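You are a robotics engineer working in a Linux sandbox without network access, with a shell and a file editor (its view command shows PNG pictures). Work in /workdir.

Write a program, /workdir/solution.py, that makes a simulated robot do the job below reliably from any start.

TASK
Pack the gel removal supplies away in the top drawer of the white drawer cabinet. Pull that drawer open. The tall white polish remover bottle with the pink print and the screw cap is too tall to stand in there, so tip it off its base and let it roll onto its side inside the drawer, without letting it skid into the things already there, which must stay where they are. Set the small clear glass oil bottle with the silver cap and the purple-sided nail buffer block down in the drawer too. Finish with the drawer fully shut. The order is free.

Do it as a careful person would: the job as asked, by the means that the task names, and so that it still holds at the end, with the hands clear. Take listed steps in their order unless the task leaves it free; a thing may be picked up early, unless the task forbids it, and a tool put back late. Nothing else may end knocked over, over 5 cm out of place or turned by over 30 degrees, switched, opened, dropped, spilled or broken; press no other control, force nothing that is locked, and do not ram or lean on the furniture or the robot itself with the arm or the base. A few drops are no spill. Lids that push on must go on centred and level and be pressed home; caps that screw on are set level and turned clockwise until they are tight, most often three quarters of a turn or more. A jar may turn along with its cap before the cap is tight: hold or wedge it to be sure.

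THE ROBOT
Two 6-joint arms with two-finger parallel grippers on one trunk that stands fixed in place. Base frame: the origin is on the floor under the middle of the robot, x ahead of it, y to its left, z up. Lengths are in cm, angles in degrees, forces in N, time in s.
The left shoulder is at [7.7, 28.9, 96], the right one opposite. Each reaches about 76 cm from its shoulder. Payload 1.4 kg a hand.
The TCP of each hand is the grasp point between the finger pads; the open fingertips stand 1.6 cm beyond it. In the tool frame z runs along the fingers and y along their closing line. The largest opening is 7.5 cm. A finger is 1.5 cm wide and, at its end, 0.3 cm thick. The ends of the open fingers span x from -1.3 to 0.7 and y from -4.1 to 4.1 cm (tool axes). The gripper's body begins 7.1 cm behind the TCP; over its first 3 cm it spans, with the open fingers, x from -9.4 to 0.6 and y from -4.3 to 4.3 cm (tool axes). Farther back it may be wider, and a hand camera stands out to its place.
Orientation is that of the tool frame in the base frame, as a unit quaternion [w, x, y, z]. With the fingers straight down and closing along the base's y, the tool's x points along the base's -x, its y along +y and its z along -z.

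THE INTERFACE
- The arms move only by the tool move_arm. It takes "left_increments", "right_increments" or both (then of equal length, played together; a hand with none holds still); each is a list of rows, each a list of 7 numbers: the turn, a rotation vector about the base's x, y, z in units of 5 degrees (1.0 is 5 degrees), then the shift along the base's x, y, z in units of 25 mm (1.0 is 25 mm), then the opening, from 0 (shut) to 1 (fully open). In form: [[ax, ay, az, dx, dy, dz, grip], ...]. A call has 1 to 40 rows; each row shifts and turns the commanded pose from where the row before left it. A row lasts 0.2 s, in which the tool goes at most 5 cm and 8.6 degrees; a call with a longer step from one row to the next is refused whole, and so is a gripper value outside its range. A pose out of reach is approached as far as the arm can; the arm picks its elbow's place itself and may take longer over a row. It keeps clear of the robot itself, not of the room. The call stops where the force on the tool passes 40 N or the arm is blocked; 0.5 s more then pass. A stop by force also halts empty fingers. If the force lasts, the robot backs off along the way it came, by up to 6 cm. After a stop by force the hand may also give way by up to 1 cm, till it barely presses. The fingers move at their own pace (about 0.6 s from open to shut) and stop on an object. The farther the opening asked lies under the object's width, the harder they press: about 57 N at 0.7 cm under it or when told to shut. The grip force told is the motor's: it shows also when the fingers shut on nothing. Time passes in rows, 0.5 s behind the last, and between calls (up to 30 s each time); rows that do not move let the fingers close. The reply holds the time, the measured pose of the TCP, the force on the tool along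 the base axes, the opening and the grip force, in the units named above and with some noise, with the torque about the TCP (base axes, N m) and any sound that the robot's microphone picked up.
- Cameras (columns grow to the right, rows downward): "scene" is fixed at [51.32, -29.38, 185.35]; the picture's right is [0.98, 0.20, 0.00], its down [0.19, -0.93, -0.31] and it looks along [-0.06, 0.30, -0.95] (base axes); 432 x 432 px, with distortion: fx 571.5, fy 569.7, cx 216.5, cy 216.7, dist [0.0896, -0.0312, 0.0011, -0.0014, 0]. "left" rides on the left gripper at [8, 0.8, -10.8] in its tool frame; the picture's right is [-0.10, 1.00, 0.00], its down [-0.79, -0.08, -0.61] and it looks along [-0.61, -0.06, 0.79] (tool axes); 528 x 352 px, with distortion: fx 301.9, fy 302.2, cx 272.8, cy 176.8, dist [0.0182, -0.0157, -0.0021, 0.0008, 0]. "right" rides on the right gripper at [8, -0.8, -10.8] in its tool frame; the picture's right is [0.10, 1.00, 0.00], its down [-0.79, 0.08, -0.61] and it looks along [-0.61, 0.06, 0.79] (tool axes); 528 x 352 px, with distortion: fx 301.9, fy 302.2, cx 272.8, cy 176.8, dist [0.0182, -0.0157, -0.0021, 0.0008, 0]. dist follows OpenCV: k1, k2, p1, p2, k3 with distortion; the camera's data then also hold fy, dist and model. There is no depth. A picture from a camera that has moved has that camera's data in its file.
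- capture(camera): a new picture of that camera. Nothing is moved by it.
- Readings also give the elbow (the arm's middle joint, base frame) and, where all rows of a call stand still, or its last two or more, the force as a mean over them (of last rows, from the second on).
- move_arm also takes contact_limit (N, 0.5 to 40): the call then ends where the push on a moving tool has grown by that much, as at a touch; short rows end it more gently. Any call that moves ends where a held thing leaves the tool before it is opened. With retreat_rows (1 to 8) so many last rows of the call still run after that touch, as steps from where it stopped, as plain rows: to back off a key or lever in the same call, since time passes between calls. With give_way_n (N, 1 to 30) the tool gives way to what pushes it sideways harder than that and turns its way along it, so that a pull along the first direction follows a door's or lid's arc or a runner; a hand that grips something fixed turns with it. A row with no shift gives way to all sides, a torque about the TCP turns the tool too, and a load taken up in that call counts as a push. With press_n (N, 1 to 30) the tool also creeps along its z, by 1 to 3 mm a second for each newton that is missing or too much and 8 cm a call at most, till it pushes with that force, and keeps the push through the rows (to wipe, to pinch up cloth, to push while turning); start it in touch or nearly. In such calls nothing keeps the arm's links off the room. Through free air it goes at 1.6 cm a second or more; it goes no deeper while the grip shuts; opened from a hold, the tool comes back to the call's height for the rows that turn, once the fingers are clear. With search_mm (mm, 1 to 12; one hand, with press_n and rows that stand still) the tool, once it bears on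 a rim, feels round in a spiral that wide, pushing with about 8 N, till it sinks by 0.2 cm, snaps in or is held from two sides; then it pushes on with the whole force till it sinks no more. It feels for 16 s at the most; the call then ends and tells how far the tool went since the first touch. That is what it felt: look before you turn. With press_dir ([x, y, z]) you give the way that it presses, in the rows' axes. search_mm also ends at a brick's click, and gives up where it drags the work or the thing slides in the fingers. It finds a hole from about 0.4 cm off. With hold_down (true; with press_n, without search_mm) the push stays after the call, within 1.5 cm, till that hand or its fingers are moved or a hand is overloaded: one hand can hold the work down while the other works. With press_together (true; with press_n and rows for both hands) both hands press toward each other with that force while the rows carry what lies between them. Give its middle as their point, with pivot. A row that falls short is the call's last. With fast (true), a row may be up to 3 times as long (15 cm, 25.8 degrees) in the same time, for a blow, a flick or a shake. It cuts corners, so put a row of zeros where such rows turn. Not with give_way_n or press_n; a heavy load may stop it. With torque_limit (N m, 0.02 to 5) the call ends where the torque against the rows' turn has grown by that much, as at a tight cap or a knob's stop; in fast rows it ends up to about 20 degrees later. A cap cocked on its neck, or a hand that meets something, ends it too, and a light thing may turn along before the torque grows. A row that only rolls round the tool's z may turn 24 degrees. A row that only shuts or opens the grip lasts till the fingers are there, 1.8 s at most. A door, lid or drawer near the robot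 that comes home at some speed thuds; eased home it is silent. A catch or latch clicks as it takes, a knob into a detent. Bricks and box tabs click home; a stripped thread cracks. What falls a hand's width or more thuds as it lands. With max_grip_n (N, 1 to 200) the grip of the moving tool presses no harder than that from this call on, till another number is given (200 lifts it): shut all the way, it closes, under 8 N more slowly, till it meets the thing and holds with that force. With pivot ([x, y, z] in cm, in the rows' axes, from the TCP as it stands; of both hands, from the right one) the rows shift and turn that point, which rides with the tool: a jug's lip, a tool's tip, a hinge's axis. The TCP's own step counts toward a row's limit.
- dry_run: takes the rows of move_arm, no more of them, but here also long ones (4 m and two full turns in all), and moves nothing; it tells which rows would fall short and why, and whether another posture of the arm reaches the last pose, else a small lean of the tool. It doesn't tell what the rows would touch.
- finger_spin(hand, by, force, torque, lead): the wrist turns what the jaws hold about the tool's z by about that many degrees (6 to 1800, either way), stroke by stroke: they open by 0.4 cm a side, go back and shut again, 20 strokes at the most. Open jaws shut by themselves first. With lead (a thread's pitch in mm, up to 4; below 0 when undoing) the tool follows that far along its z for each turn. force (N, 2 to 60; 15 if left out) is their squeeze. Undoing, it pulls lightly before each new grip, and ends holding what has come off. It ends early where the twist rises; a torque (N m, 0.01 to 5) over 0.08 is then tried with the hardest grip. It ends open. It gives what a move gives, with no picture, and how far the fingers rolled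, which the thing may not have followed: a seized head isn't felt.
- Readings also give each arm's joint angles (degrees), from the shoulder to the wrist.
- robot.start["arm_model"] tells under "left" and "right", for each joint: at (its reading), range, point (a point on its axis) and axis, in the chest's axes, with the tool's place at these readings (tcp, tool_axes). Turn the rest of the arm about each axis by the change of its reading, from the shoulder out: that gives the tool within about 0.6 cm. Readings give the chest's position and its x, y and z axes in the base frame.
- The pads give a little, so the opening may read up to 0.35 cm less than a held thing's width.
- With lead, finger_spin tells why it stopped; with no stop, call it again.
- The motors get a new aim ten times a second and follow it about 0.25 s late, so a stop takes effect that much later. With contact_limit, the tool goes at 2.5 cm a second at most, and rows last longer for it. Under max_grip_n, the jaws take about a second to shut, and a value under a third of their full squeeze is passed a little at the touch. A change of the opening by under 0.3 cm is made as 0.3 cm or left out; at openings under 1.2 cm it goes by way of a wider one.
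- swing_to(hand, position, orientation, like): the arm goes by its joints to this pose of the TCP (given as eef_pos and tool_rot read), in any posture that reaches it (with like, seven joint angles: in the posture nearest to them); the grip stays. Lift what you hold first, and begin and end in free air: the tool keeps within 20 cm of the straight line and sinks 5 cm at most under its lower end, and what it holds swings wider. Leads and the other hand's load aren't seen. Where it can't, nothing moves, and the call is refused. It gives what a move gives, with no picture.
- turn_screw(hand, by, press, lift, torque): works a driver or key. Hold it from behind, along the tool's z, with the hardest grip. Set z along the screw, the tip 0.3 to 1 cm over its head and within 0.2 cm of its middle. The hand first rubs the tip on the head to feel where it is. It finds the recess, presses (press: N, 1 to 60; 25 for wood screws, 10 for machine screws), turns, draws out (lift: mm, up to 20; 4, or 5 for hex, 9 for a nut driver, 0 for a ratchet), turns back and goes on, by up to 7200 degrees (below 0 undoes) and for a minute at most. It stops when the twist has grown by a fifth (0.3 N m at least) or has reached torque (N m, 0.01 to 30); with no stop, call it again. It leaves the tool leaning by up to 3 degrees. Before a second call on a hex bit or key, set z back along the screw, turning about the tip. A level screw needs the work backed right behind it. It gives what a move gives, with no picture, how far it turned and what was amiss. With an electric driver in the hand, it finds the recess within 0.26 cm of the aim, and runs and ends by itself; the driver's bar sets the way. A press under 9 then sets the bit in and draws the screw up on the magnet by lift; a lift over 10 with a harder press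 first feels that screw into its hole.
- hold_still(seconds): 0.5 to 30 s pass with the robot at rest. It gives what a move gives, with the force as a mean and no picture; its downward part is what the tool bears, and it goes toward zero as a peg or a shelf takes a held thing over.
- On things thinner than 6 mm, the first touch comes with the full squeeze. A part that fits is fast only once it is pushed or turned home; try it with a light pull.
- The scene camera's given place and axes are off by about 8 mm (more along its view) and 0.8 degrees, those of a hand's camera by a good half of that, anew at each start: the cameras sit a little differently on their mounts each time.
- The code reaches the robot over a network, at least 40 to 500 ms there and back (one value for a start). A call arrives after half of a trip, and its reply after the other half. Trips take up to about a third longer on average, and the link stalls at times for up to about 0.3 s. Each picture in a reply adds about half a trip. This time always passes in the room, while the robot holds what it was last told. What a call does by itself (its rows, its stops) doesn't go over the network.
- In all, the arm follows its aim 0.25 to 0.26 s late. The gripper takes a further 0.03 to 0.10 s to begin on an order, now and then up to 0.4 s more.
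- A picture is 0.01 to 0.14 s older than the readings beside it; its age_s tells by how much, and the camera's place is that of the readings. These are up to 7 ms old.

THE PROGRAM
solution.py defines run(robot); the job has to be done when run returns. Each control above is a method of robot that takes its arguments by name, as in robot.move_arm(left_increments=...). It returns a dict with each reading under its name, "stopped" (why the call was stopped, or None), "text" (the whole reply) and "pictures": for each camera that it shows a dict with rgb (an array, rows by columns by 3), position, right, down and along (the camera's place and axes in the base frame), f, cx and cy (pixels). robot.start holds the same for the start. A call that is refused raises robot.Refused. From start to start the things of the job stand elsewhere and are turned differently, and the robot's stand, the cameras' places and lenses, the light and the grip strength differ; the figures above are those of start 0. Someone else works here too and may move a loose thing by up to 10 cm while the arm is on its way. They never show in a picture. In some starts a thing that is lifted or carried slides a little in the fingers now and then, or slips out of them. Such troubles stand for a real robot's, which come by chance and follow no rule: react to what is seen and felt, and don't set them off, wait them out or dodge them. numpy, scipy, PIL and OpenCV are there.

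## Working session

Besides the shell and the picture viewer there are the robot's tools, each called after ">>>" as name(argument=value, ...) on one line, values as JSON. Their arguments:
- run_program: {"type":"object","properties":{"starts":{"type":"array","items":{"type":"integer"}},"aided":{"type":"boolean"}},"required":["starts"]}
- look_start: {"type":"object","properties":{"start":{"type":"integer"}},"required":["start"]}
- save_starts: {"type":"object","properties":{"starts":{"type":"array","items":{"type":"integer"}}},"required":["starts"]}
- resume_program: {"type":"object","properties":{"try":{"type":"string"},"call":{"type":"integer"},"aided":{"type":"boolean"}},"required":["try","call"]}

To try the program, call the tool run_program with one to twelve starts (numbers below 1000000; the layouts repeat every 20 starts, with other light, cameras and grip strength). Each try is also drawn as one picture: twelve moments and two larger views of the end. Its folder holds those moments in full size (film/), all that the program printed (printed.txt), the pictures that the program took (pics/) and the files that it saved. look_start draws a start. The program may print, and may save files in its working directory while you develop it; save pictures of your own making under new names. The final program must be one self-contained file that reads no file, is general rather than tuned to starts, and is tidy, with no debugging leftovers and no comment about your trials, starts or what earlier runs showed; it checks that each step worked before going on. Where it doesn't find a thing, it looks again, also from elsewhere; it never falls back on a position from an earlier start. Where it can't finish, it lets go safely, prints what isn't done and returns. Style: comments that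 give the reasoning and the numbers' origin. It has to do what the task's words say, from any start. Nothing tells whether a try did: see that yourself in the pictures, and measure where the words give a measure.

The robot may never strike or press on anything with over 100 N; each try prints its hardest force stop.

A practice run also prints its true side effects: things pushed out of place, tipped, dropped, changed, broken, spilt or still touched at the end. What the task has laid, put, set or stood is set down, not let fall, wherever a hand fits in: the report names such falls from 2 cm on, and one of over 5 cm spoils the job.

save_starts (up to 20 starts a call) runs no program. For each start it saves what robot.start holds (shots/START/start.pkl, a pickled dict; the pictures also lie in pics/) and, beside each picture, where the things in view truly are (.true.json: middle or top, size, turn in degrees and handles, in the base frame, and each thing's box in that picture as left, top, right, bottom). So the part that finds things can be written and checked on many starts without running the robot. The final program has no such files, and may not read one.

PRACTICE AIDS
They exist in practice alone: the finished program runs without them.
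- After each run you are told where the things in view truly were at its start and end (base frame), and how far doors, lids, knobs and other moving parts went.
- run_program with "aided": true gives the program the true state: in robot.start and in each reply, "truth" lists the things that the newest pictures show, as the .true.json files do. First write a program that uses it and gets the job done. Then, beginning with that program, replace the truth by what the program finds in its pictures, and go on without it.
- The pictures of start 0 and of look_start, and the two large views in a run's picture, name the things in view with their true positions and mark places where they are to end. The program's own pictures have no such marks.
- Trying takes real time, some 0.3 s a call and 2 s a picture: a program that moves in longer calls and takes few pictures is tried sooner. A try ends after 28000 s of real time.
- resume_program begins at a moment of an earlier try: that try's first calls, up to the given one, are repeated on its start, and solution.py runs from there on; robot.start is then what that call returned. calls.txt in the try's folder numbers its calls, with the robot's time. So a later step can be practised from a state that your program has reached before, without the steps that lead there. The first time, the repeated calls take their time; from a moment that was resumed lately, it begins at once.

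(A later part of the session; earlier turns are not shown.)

```bash
cd /workdir && cat src/10_geometry.py src/15_camera.py src/20_arm.py
```

```text
import copy
import itertools

import cv2
import numpy as np
from scipy.ndimage import gaussian_filter, map_coordinates
from scipy.optimize import least_squares
from scipy.spatial.transform import Rotation

# --------------------------------------------------------------------------
# Geometry.  Lengths are in cm and angles in degrees throughout.
# --------------------------------------------------------------------------

UP = np.array([0.0, 0.0, 1.0])
HANDS = ("left", "right")


def unit(v):
    v = np.asarray(v, float)
    return v / np.linalg.norm(v, axis=-1, keepdims=True)


def turn(axis, angle):
    """Rotation matrices about the axis 0, 1 or 2 (x, y, z); angle may be an array."""
    a = np.radians(np.asarray(angle, float))
    i, j = (axis + 1) % 3, (axis + 2) % 3
    R = np.zeros(a.shape + (3, 3))
    R[..., axis, axis] = 1
    R[..., i, i] = R[..., j, j] = np.cos(a)
    R[..., j, i] = np.sin(a)
    R[..., i, j] = -np.sin(a)
    return R


def from_rotvec(v):
    return Rotation.from_rotvec(np.array(v, float), degrees=True).as_matrix()


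def to_rotvec(R):
    return Rotation.from_matrix(R).as_rotvec(degrees=True)


def apply(R, v):
    """R @ v over stacks of matrices and vectors."""
    return (R @ np.asarray(v, float)[..., None])[..., 0]


def heading(angle):
    a = np.radians(angle)
    return np.stack([np.cos(a), np.sin(a), np.zeros_like(a)], -1)


def bearing(v):
    return np.degrees(np.arctan2(v[..., 1], v[..., 0]))


def wrap(angle, period=360.0):
    return (angle + period / 2) % period - period / 2


def leaning(tilt, towards, roll=0.0):
    """Tool whose fingers point down, swung by tilt towards a compass bearing.

    Without roll the fingers close along a level line and the camera trails.
    """
    return turn(2, towards) @ turn(1, 180.0 - np.asarray(tilt, float)) @ turn(2, roll)


def grid(*axes):
    """All combinations of the given values, as one flat array per axis."""
    return [g.ravel() for g in np.meshgrid(*[np.asarray(a, float) for a in axes], indexing="ij")]


class View:
    """A picture with its camera: where points show, and what pixels look at."""

    def __init__(self, picture):
        self.rgb = np.asarray(picture["rgb"])
        self.eye = np.array(picture["position"], float)
        self.axes = Rotation.from_matrix(np.c_[picture["right"], picture["down"], picture["along"]]).as_matrix()
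        self.focal = np.array([picture["f"], picture.get("fy", picture["f"])], float)
        self.middle = np.array([picture["cx"], picture["cy"]], float)
        self.dist = np.array(picture.get("dist", np.zeros(5)), float)
        self.clear = np.ones(self.rgb.shape[:2], bool)      # False where the own fingers hide the room

    def moved(self, R, about, shift=0.0):
        """The same picture, had the camera been turned about a point and shifted."""
        view = copy.copy(self)
        view.eye, view.axes = about + R @ (self.eye - about) + shift, R @ self.axes
        return view

    def project(self, points):
        """Pixels of points; those behind the camera or far to its side land well outside the picture."""
        local = (np.asarray(points, float) - self.eye) @ self.axes
        x, y = np.moveaxis(np.clip(local[..., :2] / np.maximum(local[..., 2:], 1e-3), -1.3, 1.3), -1, 0)
        k1, k2, p1, p2, k3 = self.dist
        r2 = np.minimum(x * x + y * y, 1.5)
        gain = 1 + r2 * (k1 + r2 * (k2 + r2 * k3))
        bent = [x * gain + 2 * p1 * x * y + p2 * (r2 + 2 * x * x), y * gain + p1 * (r2 + 2 * y * y) + 2 * p2 * x * y]
        return np.stack(bent, -1) * self.focal + self.middle

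    def at_height(self, pixels, z):
        """Where the pixels' rays come down to a height."""
        pixels = np.asarray(pixels, float)
        flat = ((pixels - self.middle) / self.focal).reshape(-1, 1, 2)
        flat = cv2.undistortPoints(flat, np.eye(3), self.dist).reshape(pixels.shape)
        ray = np.concatenate([flat, np.ones_like(flat[..., :1])], -1) @ self.axes.T
        return self.eye + ray * (z - self.eye[2]) / np.minimum(ray[..., 2:], -1e-3)

    def sample(self, image, pixels):
        """Interpolated values of an image at pixels, 0 outside."""
        pixels = np.asarray(pixels, np.float32)
        if not pixels.size:
            return np.zeros(pixels.shape[:-1] + image.shape[2:], image.dtype)
        values = cv2.remap(image, pixels.reshape(len(pixels), -1, 2), None, cv2.INTER_LINEAR)
        return values.reshape(pixels.shape[:-1] + image.shape[2:])

    def shows(self, pixels):
        return self.sample(self.clear.astype(np.float32), pixels) > 0.99

    def hide(self, points, margin):
        """Mark a convex body's outline, widened by so many pixels, as not showing the room."""
        mask = np.zeros(self.clear.shape, np.uint8)
        hull = cv2.convexHull(self.project(points).round().astype(np.int32))
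        cv2.fillConvexPoly(mask, hull, 1)
        cv2.polylines(mask, [hull], True, 1, 2 * margin + 1)
        self.clear = self.clear & (mask == 0)


# --------------------------------------------------------------------------
# The arms.  Link lengths are those of robot.start["arm_model"].
# --------------------------------------------------------------------------

SHOULDER_Z = 96.0
SHOULDER_OUT = 2.0                          # from the first joint's axis to the second's
UPPER_ARM = 26.4
FOREARM = np.hypot(24.5, 6.0)
FOREARM_KINK = np.degrees(np.arctan2(6.0, 24.5))
WRIST_LINK = 7.4
WRIST_TO_TCP = np.array([4.4, 0.0, 16.63])  # tool axes
FLANGE = turn(1, 90.0)                      # the tool's axes with the arm pointing ahead

# Joints as used here: bearing, shoulder, elbow, wrist pitch, wrist swing, roll.
# The elbow stays 15 degrees short of straight, where the arm would lose control of its reach.
JOINT_LOW = np.array([-140.0, -88.0, FOREARM_KINK + 15.0, -88.0, -88.0, -118.0])
JOINT_HIGH = np.array([140.0, 118.0, 175.0, 88.0, 88.0, 118.0])


# A finger's corners in the tool's frame: x, z and how thick it is there.
FINGER = [(-1.3, 1.6, 0.3), (0.7, 1.6, 0.3), (0.7, -5.2, 2.6), (0.7, -7.1, 2.6), (-9.4, -5.2, 2.6), (-9.4, -7.1, 2.6)]


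def finger_bodies(gap):
    """The corners of the two fingers and of the palm (tool frame)."""
    fingers = [[(x, s * (gap / 2 + y), z) for x, z, thick in FINGER for y in (0, thick)] for s in (-1, 1)]
    return [np.array(f) for f in fingers] + [np.stack(grid((-9.4, 0.6), (-6.5, 6.5), (-6.7, -8.0)), -1)]


class Arm:
    """Closed-form kinematics of one arm, over stacks of poses (base frame)."""

    def __init__(self, start, hand):
        self.hand = hand
        self.side = 1.0 if hand == "left" else -1.0
        foot = np.add(start["arm_model"][hand]["point"][0], start["chest position"])
        self.foot = np.array([foot[0], foot[1], SHOULDER_Z])

    def forward(self, q):
        """TCP, tool axes, and the points shoulder, elbow, wrist pitch axis, wrist."""
        q = np.asarray(q, float)
        out = heading(q[..., 0])

        def link(length, from_vertical):
            a = np.radians(from_vertical)[..., None]
            return length * (np.sin(a) * out + np.cos(a) * UP)

        pitch = q[..., 1] + q[..., 2] + q[..., 3]
        shoulder = self.foot + SHOULDER_OUT * out
        elbow = shoulder + link(UPPER_ARM, q[..., 1])
        knuckle = elbow + link(FOREARM, q[..., 1] + q[..., 2] - FOREARM_KINK)
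        wrist = knuckle + link(WRIST_LINK, pitch)
        R = turn(2, q[..., 0]) @ turn(1, pitch - 90) @ turn(2, q[..., 4]) @ turn(0, q[..., 5]) @ FLANGE
        return wrist + R @ WRIST_TO_TCP, R, (shoulder, elbow, knuckle, wrist)

    def inverse(self, p, R):
        """Joints for a pose, and how many degrees they stay inside their limits (below 0: out of reach)."""
        wrist = p - R @ WRIST_TO_TCP - self.foot
        way = bearing(wrist)
        M = turn(2, -way) @ R @ FLANGE.T
        swing = np.degrees(np.arcsin(np.clip(M[..., 1, 0], -1, 1)))
        droop = np.arctan2(-M[..., 2, 0], M[..., 0, 0])
        roll = np.degrees(np.arctan2(-M[..., 1, 2], M[..., 1, 1]))
        x = np.hypot(wrist[..., 0], wrist[..., 1]) - SHOULDER_OUT - WRIST_LINK * np.cos(droop)
        z = wrist[..., 2] + WRIST_LINK * np.sin(droop)
        cosine = (x * x + z * z - UPPER_ARM ** 2 - FOREARM ** 2) / (2 * UPPER_ARM * FOREARM)
        bend = np.arccos(np.clip(cosine, -1, 1))
        lift = np.degrees(np.arctan2(x, z) - np.arctan2(FOREARM * np.sin(bend), UPPER_ARM + FOREARM * np.cos(bend)))
        elbow = np.degrees(bend) + FOREARM_KINK
        pitch = wrap(np.degrees(droop) + 90 - lift - elbow)
        q = np.stack(np.broadcast_arrays(way, lift, elbow, pitch, swing, roll), -1)
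        return q, np.minimum(q - JOINT_LOW, JOINT_HIGH - q).min(-1)

    def balls(self, q, gap):
        """The arm as balls: centres, radii, and how many of the first ones are fingertips.

        The hand's measures are those of the data sheet and of its outline in the cameras.
        """
        p, R, (shoulder, elbow, knuckle, wrist) = self.forward(q)
        tips, hand = [], []
        for s in (-1, 1):
            y = s * gap / 2
            tips += [(x, y + s * 0.2, 1.3, 0.3) for x in (-1.0, 0.4)]
            tips += [(x, y + s * 0.35, 0.0, 0.4) for x in (-2.2, -1.0, 0.3)]
            hand += [(x, y + s * 0.6, -2.0, 0.7) for x in (-3.7, -1.9, 0.0)]
            hand += [(x, y + s * 0.9, -4.3, 1.0) for x in (-6.0, -3.2, -0.3)]
            hand += [(x, y + s * 1.2, -6.4, 1.4) for x in (-8.3, -5.6, -3.0, -0.6)]
        hand += [(x, y, -8.7, 1.6) for x in (-7.9, -4.4, -0.9) for y in (-3.0, 0.0, 3.0)]
        hand += [(-4.4, 0.0, z, 3.1) for z in (-11.5, -14.5, -17.5)]
        hand += [(x, 0.0, -12.0, 0.7) for x in (0.5, 2.0, 3.5, 5.0, 6.5)]      # the camera's stalk
        hand += [(8.7, 0.8 * self.side, -11.7, 1.9)]                            # the camera
        local = np.array(tips + hand)
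        centres = [p[..., None, :] + local[:, :3] @ np.swapaxes(R, -1, -2)]
        radii = list(local[:, 3])
        motor = np.cross(unit(wrist - knuckle), np.cross(UP, heading(np.asarray(q)[..., 0])))
        links = [(wrist + 6.8 * motor, 4.3), (knuckle + 3.0 * motor, 4.0)]
        links += [(knuckle + f * (elbow - knuckle), 4.2) for f in np.linspace(0, 1, 6)]
        links += [(elbow + f * (shoulder - elbow), 4.2) for f in (0.2, 0.4)]
        centres += [c[..., None, :] for c, _ in links]
        radii += [r for _, r in links]
        return np.concatenate(centres, -2), np.array(radii), len(tips)
```

```bash
cd /workdir && cat src/30_room.py src/40_body.py
```

```text
# --------------------------------------------------------------------------
# The furniture, in the room's frame: the origin is on the floor under the
# middle of the shut top drawer's handle, u runs into the cabinet, v to its
# left.  The measures were taken from pictures of the furniture; where it
# stands is found anew in every run.
# --------------------------------------------------------------------------

HANDLE_Z = 60.7
FRONT_U = 4.3               # the cabinet's front, behind the handle's bar
CABINET_HALF = 18.0
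CABINET_Z = 67.9
GAP_TOP_Z = 65.9            # the dark gap over the top drawer; five more drawers follow
GAP_PITCH = 10.6
GAP_HALF = 15.65            # the gaps beside the drawers
INSIDE_U = 6.0              # the inside of the shut drawer begins here
INSIDE_LENGTH = 44.0
INSIDE_HALF = 14.0
DRAWER_Z = 56.55
DRAWER_RIM_Z = 64.0
DESK_Z = 76.0
DESK_U = -27.0              # the desk's front edge
DESK_V = 22.7               # its edge beside the cabinet
WALL_V = -56.0

# The robot's shoulder plate, pedestal and mast (base frame: x, y and z ranges), as dry_run bounds them.
TRUNK = [(-6, 16.3, -42.5, 42.5, 79.6, 90), (0, 10, -6.5, 6.5, 0, 80), (-5, 1, -3, 3, 90, 150)]


class Box:
    """An upright box, turned by yaw about the vertical (base frame)."""

    def __init__(self, centre, size, yaw=0.0):
        self.centre = np.array(centre, float)
        self.half = np.array(size, float) / 2
        self.yaw = float(yaw)

    def distance(self, points):
        """Signed distance of points from the box."""
        d = np.abs((points - self.centre) @ turn(2, self.yaw)) - self.half
        return np.sqrt((np.maximum(d, 0) ** 2).sum(-1)) + np.minimum(d.max(-1), 0)


class Room:
    """Where the furniture stands, how far the drawer is out, and what lies about."""

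    def __init__(self, origin, yaw):
        self.origin = np.array([origin[0], origin[1], 0.0])
        self.yaw = float(yaw)
        self.pull = 0.0
        self.things = {}        # the three things to pack, by name
        self.contents = []      # boxes round what was in the drawer already

    @property
    def axes(self):
        return turn(2, self.yaw)

    def to_base(self, points):
        return np.asarray(points, float) @ self.axes.T + self.origin

    def to_room(self, points):
        return (np.asarray(points, float) - self.origin) @ self.axes

    def box(self, *ranges):
        low, high = np.array(ranges[0::2], float), np.array(ranges[1::2], float)
        return Box(self.to_base((low + high) / 2), high - low, self.yaw)

    def supports(self):
        """What things stand on.  Fingertips have to come close to these."""
        return [self.box(DESK_U, 60, DESK_V, 160, 0, DESK_Z),
                self.box(1, 60, DESK_V + 3, 160, 0, DESK_Z + 2.5),      # towel, wipes and drill lie back there
                self.box(INSIDE_U - self.pull, 10, -INSIDE_HALF, INSIDE_HALF, 55.5, DRAWER_Z)]

    def drawer_parts(self):
        front = FRONT_U - self.pull
        return [self.box(front, INSIDE_U - self.pull, -GAP_HALF, GAP_HALF, 55.5, GAP_TOP_Z),
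                self.box(front - 4.4, front, -6.3, 6.3, HANDLE_Z - 0.6, HANDLE_Z + 0.8),
                self.box(front, 10, INSIDE_HALF, INSIDE_HALF + 0.6, 55.5, DRAWER_RIM_Z),
                self.box(front, 10, -INSIDE_HALF - 0.6, -INSIDE_HALF, 55.5, DRAWER_RIM_Z)]

    def fixtures(self):
        return [self.box(FRONT_U, 55, -CABINET_HALF, CABINET_HALF, 0, CABINET_Z),
                self.box(FRONT_U + 2.5, 55, -CABINET_HALF, CABINET_HALF, 0, CABINET_Z + 4),  # with its towels
                self.box(-0.6, FRONT_U, -6.3, 6.3, 0, HANDLE_Z - GAP_PITCH + 1),             # the lower handles
                self.box(-200, 200, WALL_V - 10, WALL_V, 0, 250),
                *[Box(np.add(t[0::2], t[1::2]) / 2, np.subtract(t[1::2], t[0::2])) for t in TRUNK]]

    def obstacles(self, without=()):
        """All but the supports.  without may name things, and "drawer" for its moving parts."""
        boxes = self.fixtures() + [t.box() for name, t in self.things.items() if name not in without]
        return boxes if "drawer" in without else boxes + self.drawer_parts() + self.contents

    def in_drawer(self, point):
        u, v, z = self.to_room(point)
        return abs(v) < INSIDE_HALF and 0 < u + self.pull - INSIDE_U < INSIDE_LENGTH and DRAWER_Z < z < GAP_TOP_Z


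# --------------------------------------------------------------------------
# The things to pack.  A thing's own z runs from its base to its top.
# --------------------------------------------------------------------------

REMOVER, OIL, BUFFER = "polish remover bottle", "oil bottle", "nail buffer"
SIZE = {REMOVER: (4.8, 4.8, 13.6), OIL: (3.5, 3.5, 7.2), BUFFER: (3.6, 2.7, 1.3)}


class Thing:
    """One of the three things: the middle of its bounding box and its own axes (base frame)."""

    def __init__(self, name, centre, axes):
        self.name = name
        self.size = np.array(SIZE[name])
        self.centre = np.array(centre, float)
        self.axes = np.array(axes, float)

    @property
    def lying(self):
        return self.name != BUFFER and self.axes[2, 2] < 0.7

    @property
    def height(self):
        return self.size[np.abs(self.axes[2]).argmax()]

    def box(self):
        standing = np.abs(self.axes[2]).argmax()
        a, b = [i for i in range(3) if i != standing]
        return Box(self.centre, self.size[[a, b, standing]], bearing(self.axes[:, a]))

    def balls(self):
        """Centres (base frame) and radii of balls that cover the thing."""
        radius = np.hypot(*self.size[:2]) / 2 if self.name != REMOVER else self.size[0] / 2 + 0.3
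        reach = max(self.size[2] / 2 - radius / 2, 0)
        along = np.linspace(-reach, reach, 1 + int(2 * reach / radius))
        return self.centre + along[:, None] * self.axes[:, 2], np.full(len(along), radius)


# --------------------------------------------------------------------------
# Moving.
# --------------------------------------------------------------------------

FULL_GAP = 7.5
ROW_SHIFT, ROW_TURN = 2.5, 5.0      # the units of move_arm's rows
MAX_ROWS = 40
# Friction leaves each joint this far behind its command; measured by swinging the joints to and fro.
DEAD_BAND = np.array([0.2, 0.65, 0.35, 0.3, 0.3, 0.3])
PARK = {"left": np.array([25.0, -5.0, 110.0, 50.0, 0.0, 0.0]),
        "right": np.array([-25.0, -5.0, 110.0, 50.0, 0.0, 0.0])}


class Trouble(Exception):
    """A step didn't come out as it should."""


def paced(p, R, speed):
    """A path's poses at the ends of rows of 0.2 s; a turn of 2 degrees counts like a shift of 1 cm."""
    turns = to_rotvec(R[1:] @ np.swapaxes(R[:-1], 1, 2))
    length = np.maximum(np.linalg.norm(np.diff(p, axis=0), axis=1), np.linalg.norm(turns, axis=1) / 2) + 1e-6
    gone = np.r_[0, np.cumsum(length)]
    count = int(np.ceil(gone[-1] / (0.2 * speed))) + 2
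    pace = np.minimum(np.minimum(np.arange(1, count + 1), np.arange(count, 0, -1)), 3.0)
    marks = np.r_[0, np.cumsum(pace)] / pace.sum() * gone[-1]
    leg = np.clip(np.searchsorted(gone, marks) - 1, 0, len(length) - 1)
    part = ((marks - gone[leg]) / length[leg])[:, None]
    return p[leg] + part * (p[leg + 1] - p[leg]), from_rotvec(part * turns[leg]) @ R[leg]


class Hand:
    """One arm: where it is, what it would hit, and moves along planned paths.

    The joints are soft, so the tool rests a little off its command (aim).  Each
    joint is led by its dead band, and what is left over in free air (slack) is
    learnt and aimed off.  The softness also makes touching safe: the tool presses
    with about 4 N for each cm that its aim lies beyond what it touches.
    """

    def __init__(self, robot, name, readings):
        self.robot = robot
        self.name = name
        self.readings = readings        # the latest reply, shared between the hands
        self.arm = Arm(robot.start, name)
        self.aim = self.read_pose()
        self.slack = np.zeros(6)        # aim less reading in free air: shift and rotation vector
        self.skew = np.zeros(3)         # true less read orientation, about the wrist's axes
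        self.opening = FULL_GAP
        self.load = None                # what is held: name, its centre and axes in the tool's frame
        self.other = None
        self.room = None
        # The camera in the tool's frame, with the open fingers in its picture.
        p, R = self.aim
        self.camera = View(robot.start["pictures"][name]).moved(R.T, p, -p)
        for body in finger_bodies(FULL_GAP):
            self.camera.hide(body, 12)

    # ---- state

    def read(self, key):
        return self.readings[f"{self.name}_{key}"]

    def read_pose(self):
        w, x, y, z = self.read("tool_rot")
        return np.array(self.read("eef_pos"), float), Rotation.from_quat([x, y, z, w]).as_matrix()

    def joints(self):
        return self.arm.inverse(*self.read_pose())[0]

    def wrist_axes(self, p, R):
        """The tool's axes without the last joint's roll; the wrist's play turns about these."""
        return R @ turn(2, -self.arm.inverse(p, R)[0][..., 5])

    def pose(self):
        """Where the tool truly is, as far as known."""
        p, R = self.read_pose()
        return p, from_rotvec(self.wrist_axes(p, R) @ self.skew) @ R

    def held(self):
        """The thing in the fingers, where it is now."""
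        name, centre, axes = self.load
        p, R = self.pose()
        return Thing(name, p + R @ centre, R @ axes)

    # ---- planning

    def clearance(self, q, gap, without=(), graze=False, now=False):
        """Least distance of the arm from everything else, for a stack of joint positions.

        With graze the fingers may come down close to the desk or the drawer's floor.  Plans
        count on an empty hand and the other arm parked; with now, both are taken as they are.
        """
        centres, radii, tips = self.arm.balls(q, gap)
        if now and self.load:
            p, R, _ = self.arm.forward(q)
            local, more = Thing(*self.load).balls()
            centres = np.concatenate([centres, p[..., None, :] + local @ np.swapaxes(R, -1, -2)], -2)
            radii = np.r_[radii, more]
        leeway = np.where(np.arange(len(radii)) < tips, 3.0, 0.5) if graze else 0.0
        near = np.min([b.distance(centres) for b in self.room.supports()], 0) + leeway
        for box in self.room.obstacles(without):
            near = np.minimum(near, box.distance(centres))
        theirs, their_radii, _ = self.other.arm.balls(self.other.joints() if now else PARK[self.other.name], FULL_GAP)
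        for c, r in zip(theirs[their_radii > 1.5][::2], their_radii[their_radii > 1.5][::2]):
            near = np.minimum(near, np.linalg.norm(centres - c, axis=-1) - r - 4.0)
        return (near - radii).min(-1)

    def quality(self, p, R, gap, **kind):
        """How well poses can be taken, in cm of clearance; 3 degrees short of a joint's limit count as 1 cm."""
        if not len(p):
            return np.zeros(0)
        q, margin = self.arm.inverse(p, R)
        value = np.array(margin / 3.0)
        reached = value > 0
        if reached.any():
            value[reached] = np.minimum(value[reached], self.clearance(q[reached], gap, **kind))
        return value

    def route(self, goal):
        """A path through the joints' space, by two points on the way, that keeps well clear of everything."""
        start = self.joints()
        rng = np.random.default_rng(0)
        share = np.linspace(0, 1, 9)[1:, None]
        ends = self.clearance(np.array([start, goal]), self.opening, now=True)
        for count, spread in ((1, 0.0), (150, 12.0), (600, 35.0)):
            at = np.sort(rng.uniform(0, 1, (count, 2, 1)), 1)
            vias = start + at * (goal - start) + spread * rng.normal(size=(count, 2, 6)) * [0.7, 1, 1, 1, 0.5, 0.5]
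            vias[..., 1] -= spread * rng.uniform(0, 2, (count, 1))       # a shoulder that leans back lifts the hand
            vias = np.clip(vias, JOINT_LOW + 3, JOINT_HIGH - 3)
            stops = [np.broadcast_to(start, (count, 6)), vias[:, 0], vias[:, 1], np.broadcast_to(goal, (count, 6))]
            q = np.concatenate([a[:, None] + share * (b - a)[:, None] for a, b in zip(stops, stops[1:])], 1)
            free = self.clearance(q, self.opening, now=True)
            steps = np.abs(np.diff(q, axis=1, prepend=stops[0][:, None])) @ [1, 1, 0.8, 0.4, 0.3, 0.2]
            cost = (steps * (1 + np.maximum(4.0 - free, 0) ** 2)).sum(1)
            passable = free.min(1) > min(1.5, ends.min() - 0.3)
            if passable.any() and (spread or free.min() > min(4.0, ends.min() - 0.1)):
                best = np.where(passable, cost, np.inf).argmin()
                return np.concatenate([np.linspace(a[best], b[best], 20) for a, b in zip(stops, stops[1:])])
        raise Trouble(f"the {self.name} arm finds no free way")

    # ---- moving

    def send(self, rows, **options):
        """Play rows of (turn, shift); returns why they were stopped, or None."""
        grip = float(np.clip(self.opening / FULL_GAP, 0, 1))
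        rows = np.reshape(rows, (-1, 6))
        for first in range(0, len(rows), MAX_ROWS):
            part = rows[first:first + MAX_ROWS]
            scaled = [[*map(float, r[:3] / ROW_TURN), *map(float, r[3:] / ROW_SHIFT), grip] for r in part]
            reply = self.robot.move_arm(**{f"{self.name}_increments": scaled}, **options)
            self.readings.update(reply)
            short = "out of reach" in reply["text"]
            if reply["stopped"] or short:
                # Either way the robot drops the rest of the command and holds where it is.
                self.aim = self.read_pose()
                return reply["stopped"] or "out of reach"
            p, R = self.aim
            for r in part:
                p, R = p + r[3:], from_rotvec(r[:3]) @ R
            self.aim = p, R
        return None

    def follow(self, p, R, speed, strain=0.0):
        """Take the tool through true poses at a speed in cm/s, easing in and out.

        strain is a shift of the aim that is there from the first row on, to keep up a push.
        """
        p, R = np.reshape(p, (-1, 3)), np.reshape(R, (-1, 3, 3))
        R = from_rotvec(-self.wrist_axes(p, R) @ self.skew) @ R
        p, R = (np.concatenate([[now], ahead]) for now, ahead in zip(self.read_pose(), (p, R)))
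        p, R = paced(p, R, speed)

        q = self.arm.inverse(p, R)[0]
        lead = np.zeros_like(q)
        for i, step in enumerate(np.diff(q, axis=0)):
            lead[i + 1] = np.clip(lead[i] + 4.0 * step, -DEAD_BAND, DEAD_BAND)
        (p0, R0, _), (p1, R1, _) = self.arm.forward(q), self.arm.forward(q + lead)
        p = p + p1 - p0 + self.slack[:3] + strain
        R = from_rotvec(self.slack[3:]) @ R1 @ np.swapaxes(R0, 1, 2) @ R

        # The old aim may lie some way off; it is blended into the path in steps of about 0.7 cm.
        shift, twist = self.aim[0] - p[0], to_rotvec(self.aim[1] @ R[0].T)
        count = int(max(np.linalg.norm(shift), np.linalg.norm(twist) / 2) / 0.7) + 1
        index = np.maximum(np.arange(1 - count, len(p)), 0)
        left = np.clip(1 - np.arange(len(index)) / count, 0, 1)[:, None]
        p, R = p[index] + left * shift, from_rotvec(left * twist) @ R[index]
        return self.send(np.c_[to_rotvec(R[1:] @ np.swapaxes(R[:-1], 1, 2)), np.diff(p, axis=0)])

    def glide(self, p, R, speed):
        """Follow poses through free air, and learn the slack from where the tool comes to rest."""
        stopped = self.follow(p, R, speed)
        if stopped:
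            raise Trouble(f"the {self.name} arm was stopped: {stopped}")
        there, axes = self.pose()
        miss = np.r_[np.reshape(p, (-1, 3))[-1] - there, to_rotvec(np.reshape(R, (-1, 3, 3))[-1] @ axes.T)]
        limit = np.repeat([2.0, 4.0], 3)
        self.slack = np.clip(self.slack + 0.7 * miss, -limit, limit)
        return np.linalg.norm(miss[:3])

    def move(self, p, R=None, speed=8.0, within=np.inf):
        """Straight through free air, and again till the tool is within so many cm."""
        R = self.pose()[1] if R is None else R
        for attempt in range(3):
            if self.glide(p, R, speed) < within:
                break

    def travel(self, p, R):
        """To a pose by a free way.  Only one arm works at a time."""
        self.other.park()
        self.travel_joints(self.arm.inverse(p, R)[0])

    def travel_joints(self, goal):
        p, R, _ = self.arm.forward(self.route(goal))
        self.glide(p[1:], R[1:], 13.0 if self.load else 18.0)

    def park(self):
        if np.abs(PARK[self.name] - self.joints()).max() > 10:
            self.travel_joints(PARK[self.name])

    def fingers(self, opening, force=None):
        """Open or shut the fingers, and wait for them."""
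        self.opening = opening
        self.send(np.zeros((3, 6)), **({"max_grip_n": force} if force else {}))
        return self.read("finger_gap")

    def relax(self):
        """Take the strain off: aim at where the tool is, so that it doesn't jump when it comes free."""
        self.follow(*self.pose(), 8.0)
```

```bash
cd /workdir && cat src/50_fit.py src/60_plans.py
```

```text
# --------------------------------------------------------------------------
# Seeing.  Everything is found by fitting a model's outline to the edges of
# a picture, which works under any brightness and colour cast.
# --------------------------------------------------------------------------


def blurred(image, sigma):
    return cv2.GaussianBlur(image, (0, 0), sigma)


class Edges:
    """How clearly a picture has an edge of a given direction at a place: from -1 (across) to 1 (along)."""

    def __init__(self, view):
        self.view = view
        rgb = blurred(view.rgb.astype(np.float32), 0.8)
        gy, gx = np.gradient(rgb, axis=(0, 1))
        xx, yy, xy = (gx * gx).sum(-1), (gy * gy).sum(-1), (gx * gy).sum(-1)
        # Contrast counts only up to a little over the grain, so that faint edges weigh as much as harsh ones.
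        faint = 3 * np.median(xx + yy) + (0.02 * rgb.mean(-1)) ** 2 + 0.5
        self.field = np.stack([yy - xx, -2 * xy], -1) * (view.clear / (xx + yy + faint))[..., None]
        self.levels = {}

    def along(self, pixels, tangents, blur):
        if blur not in self.levels:
            self.levels[blur] = blurred(self.field.astype(np.float32), blur) * max(1.0, blur / 1.5)
        a, b = np.moveaxis(self.view.sample(self.levels[blur], pixels), -1, 0)
        x, y = np.moveaxis(tangents, -1, 0)
        return (a * (x * x - y * y) + b * 2 * x * y) / (x * x + y * y + 1e-12)

    def match(self, lines, blur, count=12):
        """The answers at count points on each line; lines is a stack of (line, end, xyz)."""
        share = ((np.arange(count) + 0.5) / count)[:, None]
        pixels = self.view.project(lines[..., :1, :] + share * (lines[..., 1:, :] - lines[..., :1, :]))
        return self.along(pixels, np.gradient(pixels, axis=-2), blur)


def evolve(score, spread, blurs, first=1500):
    """The offsets x that give the best score(x, blur), by differential evolution from blurred to sharp.

    The offsets are expected within about spread; larger ones have to fit a little better to win.
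    """
    rng = np.random.default_rng(0)
    spread = np.array(spread, float)
    x = rng.normal(size=(first, len(spread)))
    x[0] = 0
    for blur in np.repeat(blurs, 4):
        value = score(x * spread, blur)
        order = np.argsort(0.004 * (x * x).sum(1) - value)[:24]
        elite, best = x[order], value[order[0]]
        a, b, c = elite[rng.integers(0, 24, (3, 200))]
        x = np.concatenate([elite, a + 0.6 * (b - c) + 0.01 * blur * rng.normal(size=a.shape)])
    return elite[0] * spread, best


def loop(*corners):
    return [(a, b) for a, b in zip(corners, corners[1:] + corners[:1])]


def cabinet_lines(is_open):
    """The edges that show on the cabinet (room frame), and which of them go out with the drawer."""
    top = [(FRONT_U, v, CABINET_Z) for v in (-CABINET_HALF, CABINET_HALF)]
    fixed = [tuple(top)] + [(p, np.add(p, (20, 0, 0))) for p in top]
    if is_open:
        front = loop(*[(u, v, GAP_TOP_Z - 0.1) for u, v in ((FRONT_U, -15.5), (FRONT_U, 15.5), (5.6, 15.5), (5.6, -15.5))])
        moving = front + front[::2] + [((INSIDE_U, v, DRAWER_RIM_Z), (30, v, DRAWER_RIM_Z)) for v in (-14.4, 14.4)]
        fixed += [tuple(top), ((FRONT_U, -GAP_HALF, GAP_TOP_Z), (FRONT_U, GAP_HALF, GAP_TOP_Z))]
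        return np.array(fixed + moving, float), np.arange(len(fixed + moving)) >= len(fixed)
    heights = GAP_TOP_Z - GAP_PITCH * np.arange(5)
    fixed += [((FRONT_U, -GAP_HALF, z), (FRONT_U, GAP_HALF, z)) for z in heights]
    fixed += [((FRONT_U, v, z), (FRONT_U, v, z - 2 * GAP_PITCH)) for z in heights[:4:2]
              for v in (-CABINET_HALF, -GAP_HALF, GAP_HALF, CABINET_HALF)]
    return np.array(fixed, float), np.zeros(len(fixed), bool)


def fit_cabinet(view, room, tcp, turn_spread, shift_spread, pull_spread=0.0):
    """How the cabinet shows against where it is thought to be.

    Returns the turn about the TCP and the shift that put the camera right, the drawer's
    further pull, and the mean answer of the edges in view (near 1 if all are there).
    """
    lines, moving = cabinet_lines(room.pull > 5)
    out = -room.axes[:, 0] * moving[:, None, None]
    lines = room.to_base(lines) + room.pull * out
    edges = Edges(view)

    def placed(x):
        # Moving the camera one way is the same as moving the room the other.
        room_lines = lines + x[:, 6, None, None, None] * out - tcp - x[:, None, None, 3:6]
        return room_lines @ from_rotvec(x[:, :3])[:, None] + tcp

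    spread = np.r_[np.broadcast_to(turn_spread, 3), np.broadcast_to(shift_spread, 3), pull_spread]
    x, _ = evolve(lambda x, blur: edges.match(placed(x), blur).mean((1, 2)) * 1.5, spread, (6, 4, 3, 2, 1.5, 1.2), 3000)
    best = placed(x[None])
    seen = view.shows(view.project(np.linspace(best[:, :, 0], best[:, :, 1], 25)[1::2]))
    return x[:3], x[3:6], x[6], edges.match(best, 1.2).sum() / max(seen.sum(), 40)
# --------------------------------------------------------------------------
# Choosing grips, places and paths.  Every plan has a cost; the cheapest is
# taken, and one that can't be carried out costs infinitely much.
# --------------------------------------------------------------------------

FINGERTIP = 1.6         # the fingertips stand this far beyond the TCP
STAND_OFF = 9.0         # a thing is looked at from this far back along the fingers
HANDLE_GAP = 3.6        # round the 1.2 cm bar; the far finger still fits between bar and drawer front
FORK_GAP = 1.7          # well under the 2.8 cm of the remover's cap


def risk(clearance, wanted=3.0, least=0.7):
    """The cost of having little room.  The hand is placed to about 0.5 cm."""
    return np.where(clearance > least, np.maximum(wanted - clearance, 0) ** 2, np.inf)


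def open_for(width, spare):
    return min(FULL_GAP, width + spare)


class Grips:
    """Candidate poses of the tool on a thing, with the width gripped and a cost for each."""

    def __init__(self, p, R, width, cost):
        self.p, self.R = np.broadcast_to(p, R.shape[:-1]).copy(), R
        self.width, self.cost = np.broadcast_to(width, len(R)), np.broadcast_to(cost, len(R))


def grips_on(thing):
    """The fingers always close along a level line, on two opposite faces or round a bottle."""
    foot = thing.centre - UP * thing.height / 2
    if thing.name == REMOVER and not thing.lying:
        # On the straight wall, just under the shoulder; the cap then stays short of the palm.
        tilt, towards = grid(range(0, 61, 5), range(-180, 180, 15))
        return Grips(foot + 8.0 * UP, leaning(tilt, towards), 4.8, (tilt / 50) ** 2)
    box = thing.box()
    if thing.name == OIL and not thing.lying:
        # On two faces of the glass, which leaves the cap alone.
        tilt, quarter = grid(range(-20, 51, 5), range(4))
        return Grips(foot + 3.0 * UP, leaning(tilt, box.yaw + 90 * quarter), 3.5, (tilt / 40) ** 2)
    if thing.lying:
        # A lying bottle is taken across, at the height on it that an upright one is taken at.
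        axis = thing.axes[:, 2]
        tilt, half = grid(range(-50, 61, 5), range(2))
        along = (8.0 if thing.name == REMOVER else 3.0) - thing.size[2] / 2
        return Grips(thing.centre + along * axis + 0.5 * UP, leaning(tilt, bearing(axis) + 180 * half),
                     thing.size[0], (tilt / 60) ** 2)
    tilt, quarter = grid(range(-20, 36, 5), range(4))
    width = 2 * box.half[(quarter.astype(int) + 1) % 2]
    # The fingertips go down to the desk.  A leaning finger's lowest corner is its trailing one
    # (0.7 cm from the TCP) or its leading one (1.3 cm); the pads' middle is put over the buffer's.
    t = np.radians(tilt)
    lowest = FINGERTIP * np.cos(t) + np.maximum(0.7 * np.sin(t), -1.3 * np.sin(t))
    behind = 1.0 * np.sin(t) + 0.3 * np.cos(t)
    p = foot + lowest[:, None] * UP - behind[:, None] * heading(box.yaw + 90 * quarter)
    return Grips(p, leaning(tilt, box.yaw + 90 * quarter), width, (tilt / 30) ** 2 + (width - 2.7) / 3)


def pick_costs(hand, thing, grips):
    """From the clearance at the grip, on the way in, and with the thing lifted."""
    gap = open_for(grips.width.max(), 3.5)
    free = np.full(len(grips.R), np.inf)
    for offset in (0.0, -0.5 * STAND_OFF * grips.R[:, :, 2], -STAND_OFF * grips.R[:, :, 2], 5.0 * UP):
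        live = free > 0
        there = hand.quality((grips.p + offset)[live], grips.R[live], gap, without=[thing.name], graze=True)
        free[live] = np.minimum(free[live], there)
    return risk(free) + grips.cost


class Places:
    """Candidate poses of a thing that is set down with its middle over some spots, and a cost for each.

    A bottle may lean towards some bearings: on its base's edge, or at 90 degrees on its side.
    """

    def __init__(self, name, spots, cost, lean=0.0, towards=range(-180, 180, 15)):
        index, way, spin = grid(np.flatnonzero(np.isfinite(cost)), towards, range(0, 360, 90) if lean else [0])
        self.name, self.cost, self.lean = name, cost[index.astype(int)], lean
        self.centre = spots[index.astype(int)] + UP * (np.abs(turn(1, lean)[2]) @ SIZE[name]) / 2
        self.axes = turn(2, way) @ turn(1, lean) @ turn(2, spin)

    def thing(self, i):
        return Thing(self.name, self.centre[i], self.axes[i])


def footroom(room, name, feet):
    """Free space round a thing that stands at these spots."""
    radius = SIZE[name][0] / 2 if name == REMOVER else np.hypot(*SIZE[name][:2]) / 2
    return np.min([b.distance(feet + 1.0 * UP) for b in room.obstacles(without=[name])], 0) - radius


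def room_to_fall(room, feet):
    """Free space round the remover as it falls from these spots towards the cabinet.

    It turns about the far edge of its base, and its cap has to pass under the cabinet's upper rail.
    """
    radius, _, height = np.array(SIZE[REMOVER]) / [2, 2, 1]
    ahead = FRONT_U - room.to_room(feet)[..., 0] - radius
    rail = np.hypot(np.maximum(ahead, 0), GAP_TOP_Z - DRAWER_Z) - np.hypot(height, radius + 1.4)
    lane = feet[..., None, :] + np.arange(-1, 16, 2.0)[:, None] * room.axes[:, 0] + 1.0 * UP
    others = room.contents + [t.box() for name, t in room.things.items() if name != REMOVER]
    return np.min([b.distance(lane).min(-1) - radius for b in others] + [rail + 0.5], 0)


def drawer_places(room, name, lean=0.0):
    """Spots on the free floor of the open drawer."""
    u, v = grid(np.arange(INSIDE_U - room.pull + 3, FRONT_U - 3, 1.5), np.arange(-10.5, 10.6, 1.5))
    feet = room.to_base(np.c_[u, v, np.full(len(u), DRAWER_Z)])
    free = footroom(room, name, feet)
    if name != REMOVER:
        return Places(name, feet, risk(free, 3.5, 1.2) / 2)
    # The bottle is to lie along the drawer, for so it can't roll when the drawer moves,
    # and to one side, which leaves room for the other things.
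    cost = risk(np.minimum(free, room_to_fall(room, feet)), 3.5, 1.2) + np.abs(np.abs(v) - 7.0) / 4
    if lean:
        return Places(name, feet + np.sin(np.radians(lean)) * SIZE[name][2] / 2 * room.axes[:, 0], cost, lean, [room.yaw])
    return Places(name, feet, cost)


def desk_places(room, name, lean=0.0):
    """Spots on the bare part of the desk, best near its corner by the cabinet, which both arms reach."""
    u, v = grid(np.arange(6, 23, 4.0), np.arange(6, 35, 4.0))
    feet = room.to_base(np.c_[DESK_U + u, DESK_V + v, np.full(len(u), DESK_Z)])
    free = footroom(room, name, feet)
    if lean:
        free = np.minimum(free, np.minimum(u, v) - 2.0) - (SIZE[name][2] - SIZE[name][0]) / 2
    return Places(name, feet, risk(free, 4.0, 2.0) + (u + v) / 60, lean, range(-180, 180, 30))


def put_poses(hand, places, centre, axes, width):
    """Tool poses that put a thing, held as given in the tool's frame, at the places; and their costs."""
    R = places.axes @ axes.T
    p = places.centre - R @ centre
    # A bottle that leans or lies is let go between fingers that stand to its left and right.
    free = np.where((np.abs(R[:, 2, 1]) < 0.3) | (places.lean == 0), np.inf, 0.0)
    for rise in (0.0, 4.0, 9.0):
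        live = free > 0
        there = hand.quality(p[live] + rise * UP, R[live], open_for(width, 2.0), without=[places.name], graze=True)
        free[live] = np.minimum(free[live], there)
    return p, R, risk(free) + places.cost


def in_tool(thing, p, R):
    """A thing's middle and axes in the tool's frame.  The round remover's y is taken along the closing line."""
    axes = R.T @ thing.axes
    if thing.name == REMOVER:
        axes = axes @ turn(2, bearing(axes[1]) - 90)
    return R.T @ (thing.centre - p), axes


class Carry:
    """A plan to take a thing with one hand and one grip to one of some places."""

    def __init__(self, cost=np.inf, hand=None, p=None, R=None, width=None, places=None):
        self.cost, self.hand, self.p, self.R, self.width, self.places = cost, hand, p, R, width, places


def carries(hand, thing, places, known):
    """For each place, the cheapest way of this hand to bring the thing there: costs, and which of the grips.

    What a place costs depends only on how the thing sits in the fingers; known keeps that between calls.
    """
    grips = grips_on(thing)
    picks = pick_costs(hand, thing, grips)
    costs, chosen = np.full(len(places.cost), np.inf), np.zeros(len(places.cost), int)
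    for i in np.flatnonzero(np.isfinite(picks)):
        centre, axes = in_tool(thing, grips.p[i], grips.R[i])
        kind = (hand.name, *np.round(axes[:, 2], 2), grips.width[i])
        if kind not in known:
            known[kind] = put_poses(hand, places, centre, axes, grips.width[i])[2]
        better = picks[i] + known[kind] < costs
        costs[better], chosen[better] = picks[i] + known[kind][better], i
    return costs, chosen, grips


def plan_direct(hands, thing, places, known):
    best = Carry()
    for hand in hands:
        costs, chosen, grips = carries(hand, thing, places, known)
        if costs.size and costs.min() < best.cost:
            i = chosen[costs.argmin()]
            best = Carry(costs.min(), hand, grips.p[i], grips.R[i], grips.width[i], places)
    return best


def plan_carry(hands, thing, goals):
    """The next carry that brings a thing to one of the goals: directly, or by way of the desk.

    On the desk it can be handed to the other arm, taken with another grip, turned round or stood up.
    """
    known = {}
    best = plan_direct(hands, thing, goals, known)
    for hand, lean in itertools.product(hands, (0, 90) if thing.lying else (0,)):
        if best.cost < 2.5:
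            break
        stops = desk_places(hand.room, thing.name, lean)
        costs, chosen, grips = carries(hand, thing, stops, {})
        tried = set()
        for j in np.argsort(costs):
            if costs[j] + 2.0 >= best.cost or len(tried) > 40:
                break
            # Standing, the buffer looks the same after half a turn, the bottles after a quarter or any.
            period = 360 if lean else {REMOVER: 1, OIL: 90, BUFFER: 180}[thing.name]
            kind = (*stops.centre[j].round(), round(float(bearing(stops.axes[j][:, 2 if lean else 0]))) % period)
            if kind not in tried:
                tried.add(kind)
                total = costs[j] + 2.0 + plan_direct(hands, stops.thing(j), goals, known).cost
                if total < best.cost:
                    i, stop = chosen[j], copy.copy(stops)
                    stop.cost = np.where(np.arange(len(costs)) == j, 0.0, stops.cost + 5.0)
                    best = Carry(total, hand, grips.p[i], grips.R[i], grips.width[i], stop)
    return best


def plan_pull(hand):
    """How this hand can draw the drawer out: cost, and tool poses from where the drawer is to open.

    One finger goes behind the bar and one before it.  The tool leans forward to
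    reach the shut drawer and rises about the bar as it comes near the robot.
    """
    room = hand.room
    pull, first, last, roll, aside = grid(range(26, 38), range(25, 50, 5), (5, 12, 20, 30), (-90, 90), (-20, 0, 20))
    out = room.pull + np.linspace(0, 1, 9) * (pull[:, None] - room.pull)
    tilt = first[:, None] + out / pull[:, None] * (last - first)[:, None]
    R = leaning(tilt, room.yaw, roll[:, None]) @ turn(1, aside[:, None])
    p = room.to_base([0, 0, HANDLE_Z]) - out[..., None] * room.axes[:, 0]
    free = hand.quality(p, R, HANDLE_GAP, without=["drawer"], graze=True).min(1)
    # The aim runs ahead of the dragging drawer, and the hand has to come off the bar.
    for beyond in (2.0 * room.axes[:, 0], 3.5 * R[:, -1, :, 2]):
        free = np.minimum(free, hand.quality(p[:, -1] - beyond, R[:, -1], HANDLE_GAP, without=["drawer"]))
    cost = risk(free, 1.8, 0.4) + (37 - pull) / 3 + np.abs(aside) / 15 + np.abs(first - 35) / 20 + np.abs(last - 20) / 30
    i = cost.argmin()
    return cost[i], p[i], R[i]


def plan_tip(hand):
    """How this hand can push the standing remover over: cost, and tool poses from short of it to past its balance.

    The fingers, a little open, are a fork for the cap: it can't slide off to the side, so the bottle
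    falls straight along the drawer.  It is past its balance when the cap has gone about 5 cm.
    The cap's near side rises as the bottle tips.  The fork rises faster, for its friction would
    otherwise hold that side down, and the base would slide on the smooth floor.
    """
    room = hand.room
    cap = room.things[REMOVER].centre + (SIZE[REMOVER][2] / 2 - 1.0) * UP
    tilt, = grid(range(10, 61, 5))
    R = leaning(tilt, room.yaw)
    # The fingers' slanted edges touch, 1 cm up from their ends.
    touch = cap - 1.1 * room.axes[:, 0] - R @ [-1.9, 0.0, 0.6]
    p = touch[:, None] + np.array([(-2.5, 0, -1.3), (-1.0, 0, -1.3), (2.5, 0, 0.4), (7.0, 0, 0.4)]) @ room.axes.T
    R = np.repeat(R[:, None], 4, 1)
    cost = risk(hand.quality(p, R, FORK_GAP, without=[REMOVER]).min(1)) + np.abs(tilt - 40) / 30
    i = cost.argmin()
    return cost[i], p[i], R[i]


def plan_push(hand):
    """How this hand can push the drawer in: cost, and tool poses from short of its front to shut.

    The shut fingers press on the front, over the handle, where nothing can hook them on leaving.
    """
    room = hand.room
    first, last, roll, aside = grid((15, 25, 35, 45), (30, 40, 50, 60), range(-90, 91, 30), (-6, 0, 6))
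    u = FRONT_U - np.linspace(room.pull + 2.5, 0, 9)
    R = leaning(last[:, None] + (u - FRONT_U) / 38 * (last - first)[:, None], room.yaw, roll[:, None])
    tips = room.to_base(np.stack(np.broadcast_arrays(u, aside[:, None], HANDLE_Z + 3.0), -1))
    p = tips - R @ [-0.3, 0.0, FINGERTIP]
    # The front is meant to be touched, so the arm is checked as if it stayed 2 cm short of it.
    free = hand.quality(p[:, 1:] - 2.0 * room.axes[:, 0], R[:, 1:], 0.0, without=["drawer"]).min(1)
    free = np.minimum(free, hand.quality(p[:, 0], R[:, 0], 0.0))
    free = np.minimum(free, hand.arm.inverse(p[:, -1] + 3.0 * room.axes[:, 0], R[:, -1])[1])
    cost = risk(free, 2.0, 0.4) + np.abs(aside) / 20 + np.abs(last - 40) / 30
    i = cost.argmin()
    return cost[i], p[i], R[i]


def plan_view(hand, points, along, distance):
    """A pose from which the hand's camera sees points, as nearly along a direction as it can: cost and pose."""
    target = np.mean(points, 0)
    tilt, towards, roll, reach, high = grid(range(-10, 61, 10), range(-180, 180, 15), (-60, -30, 0, 30, 60),
                                            distance * np.array([0.7, 0.85, 1.0, 1.2]), (6, 15))
    R = leaning(tilt, towards, roll)
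    # The fingers fill the picture's lower part, so the target is put some degrees over the camera's axis.
    sight = apply(R @ turn(1, high), hand.camera.axes[:, 2])
    eye = target - reach[:, None] * sight
    p = eye - R @ hand.camera.eye
    cost = np.degrees(np.arccos(np.clip(sight @ unit(along), -1, 1))) / 10 + np.abs(reach / distance - 1) * 3
    seen = hand.camera.shows(hand.camera.project((points - p[:, None]) @ R))
    cost += np.abs(roll) / 90 + 8 * (1 - seen.mean(1)) + np.where(hand.arm.inverse(p, R)[1] > 7, 0, np.inf)
    few = np.argsort(cost)[:600]
    line = eye[few, None] + np.linspace(0, 0.8, 9)[:, None] * (target - eye[few])[:, None]
    hidden = np.min([b.distance(line).min(1) for b in hand.room.supports() + hand.room.fixtures()], 0) < 2.0
    cost = cost[few] + risk(hand.quality(p[few], R[few], FULL_GAP), 4.0, 2.3) + np.where(hidden, np.inf, 0)
    i = few[cost.argmin()]
    return cost.min(), p[i], R[i]
```

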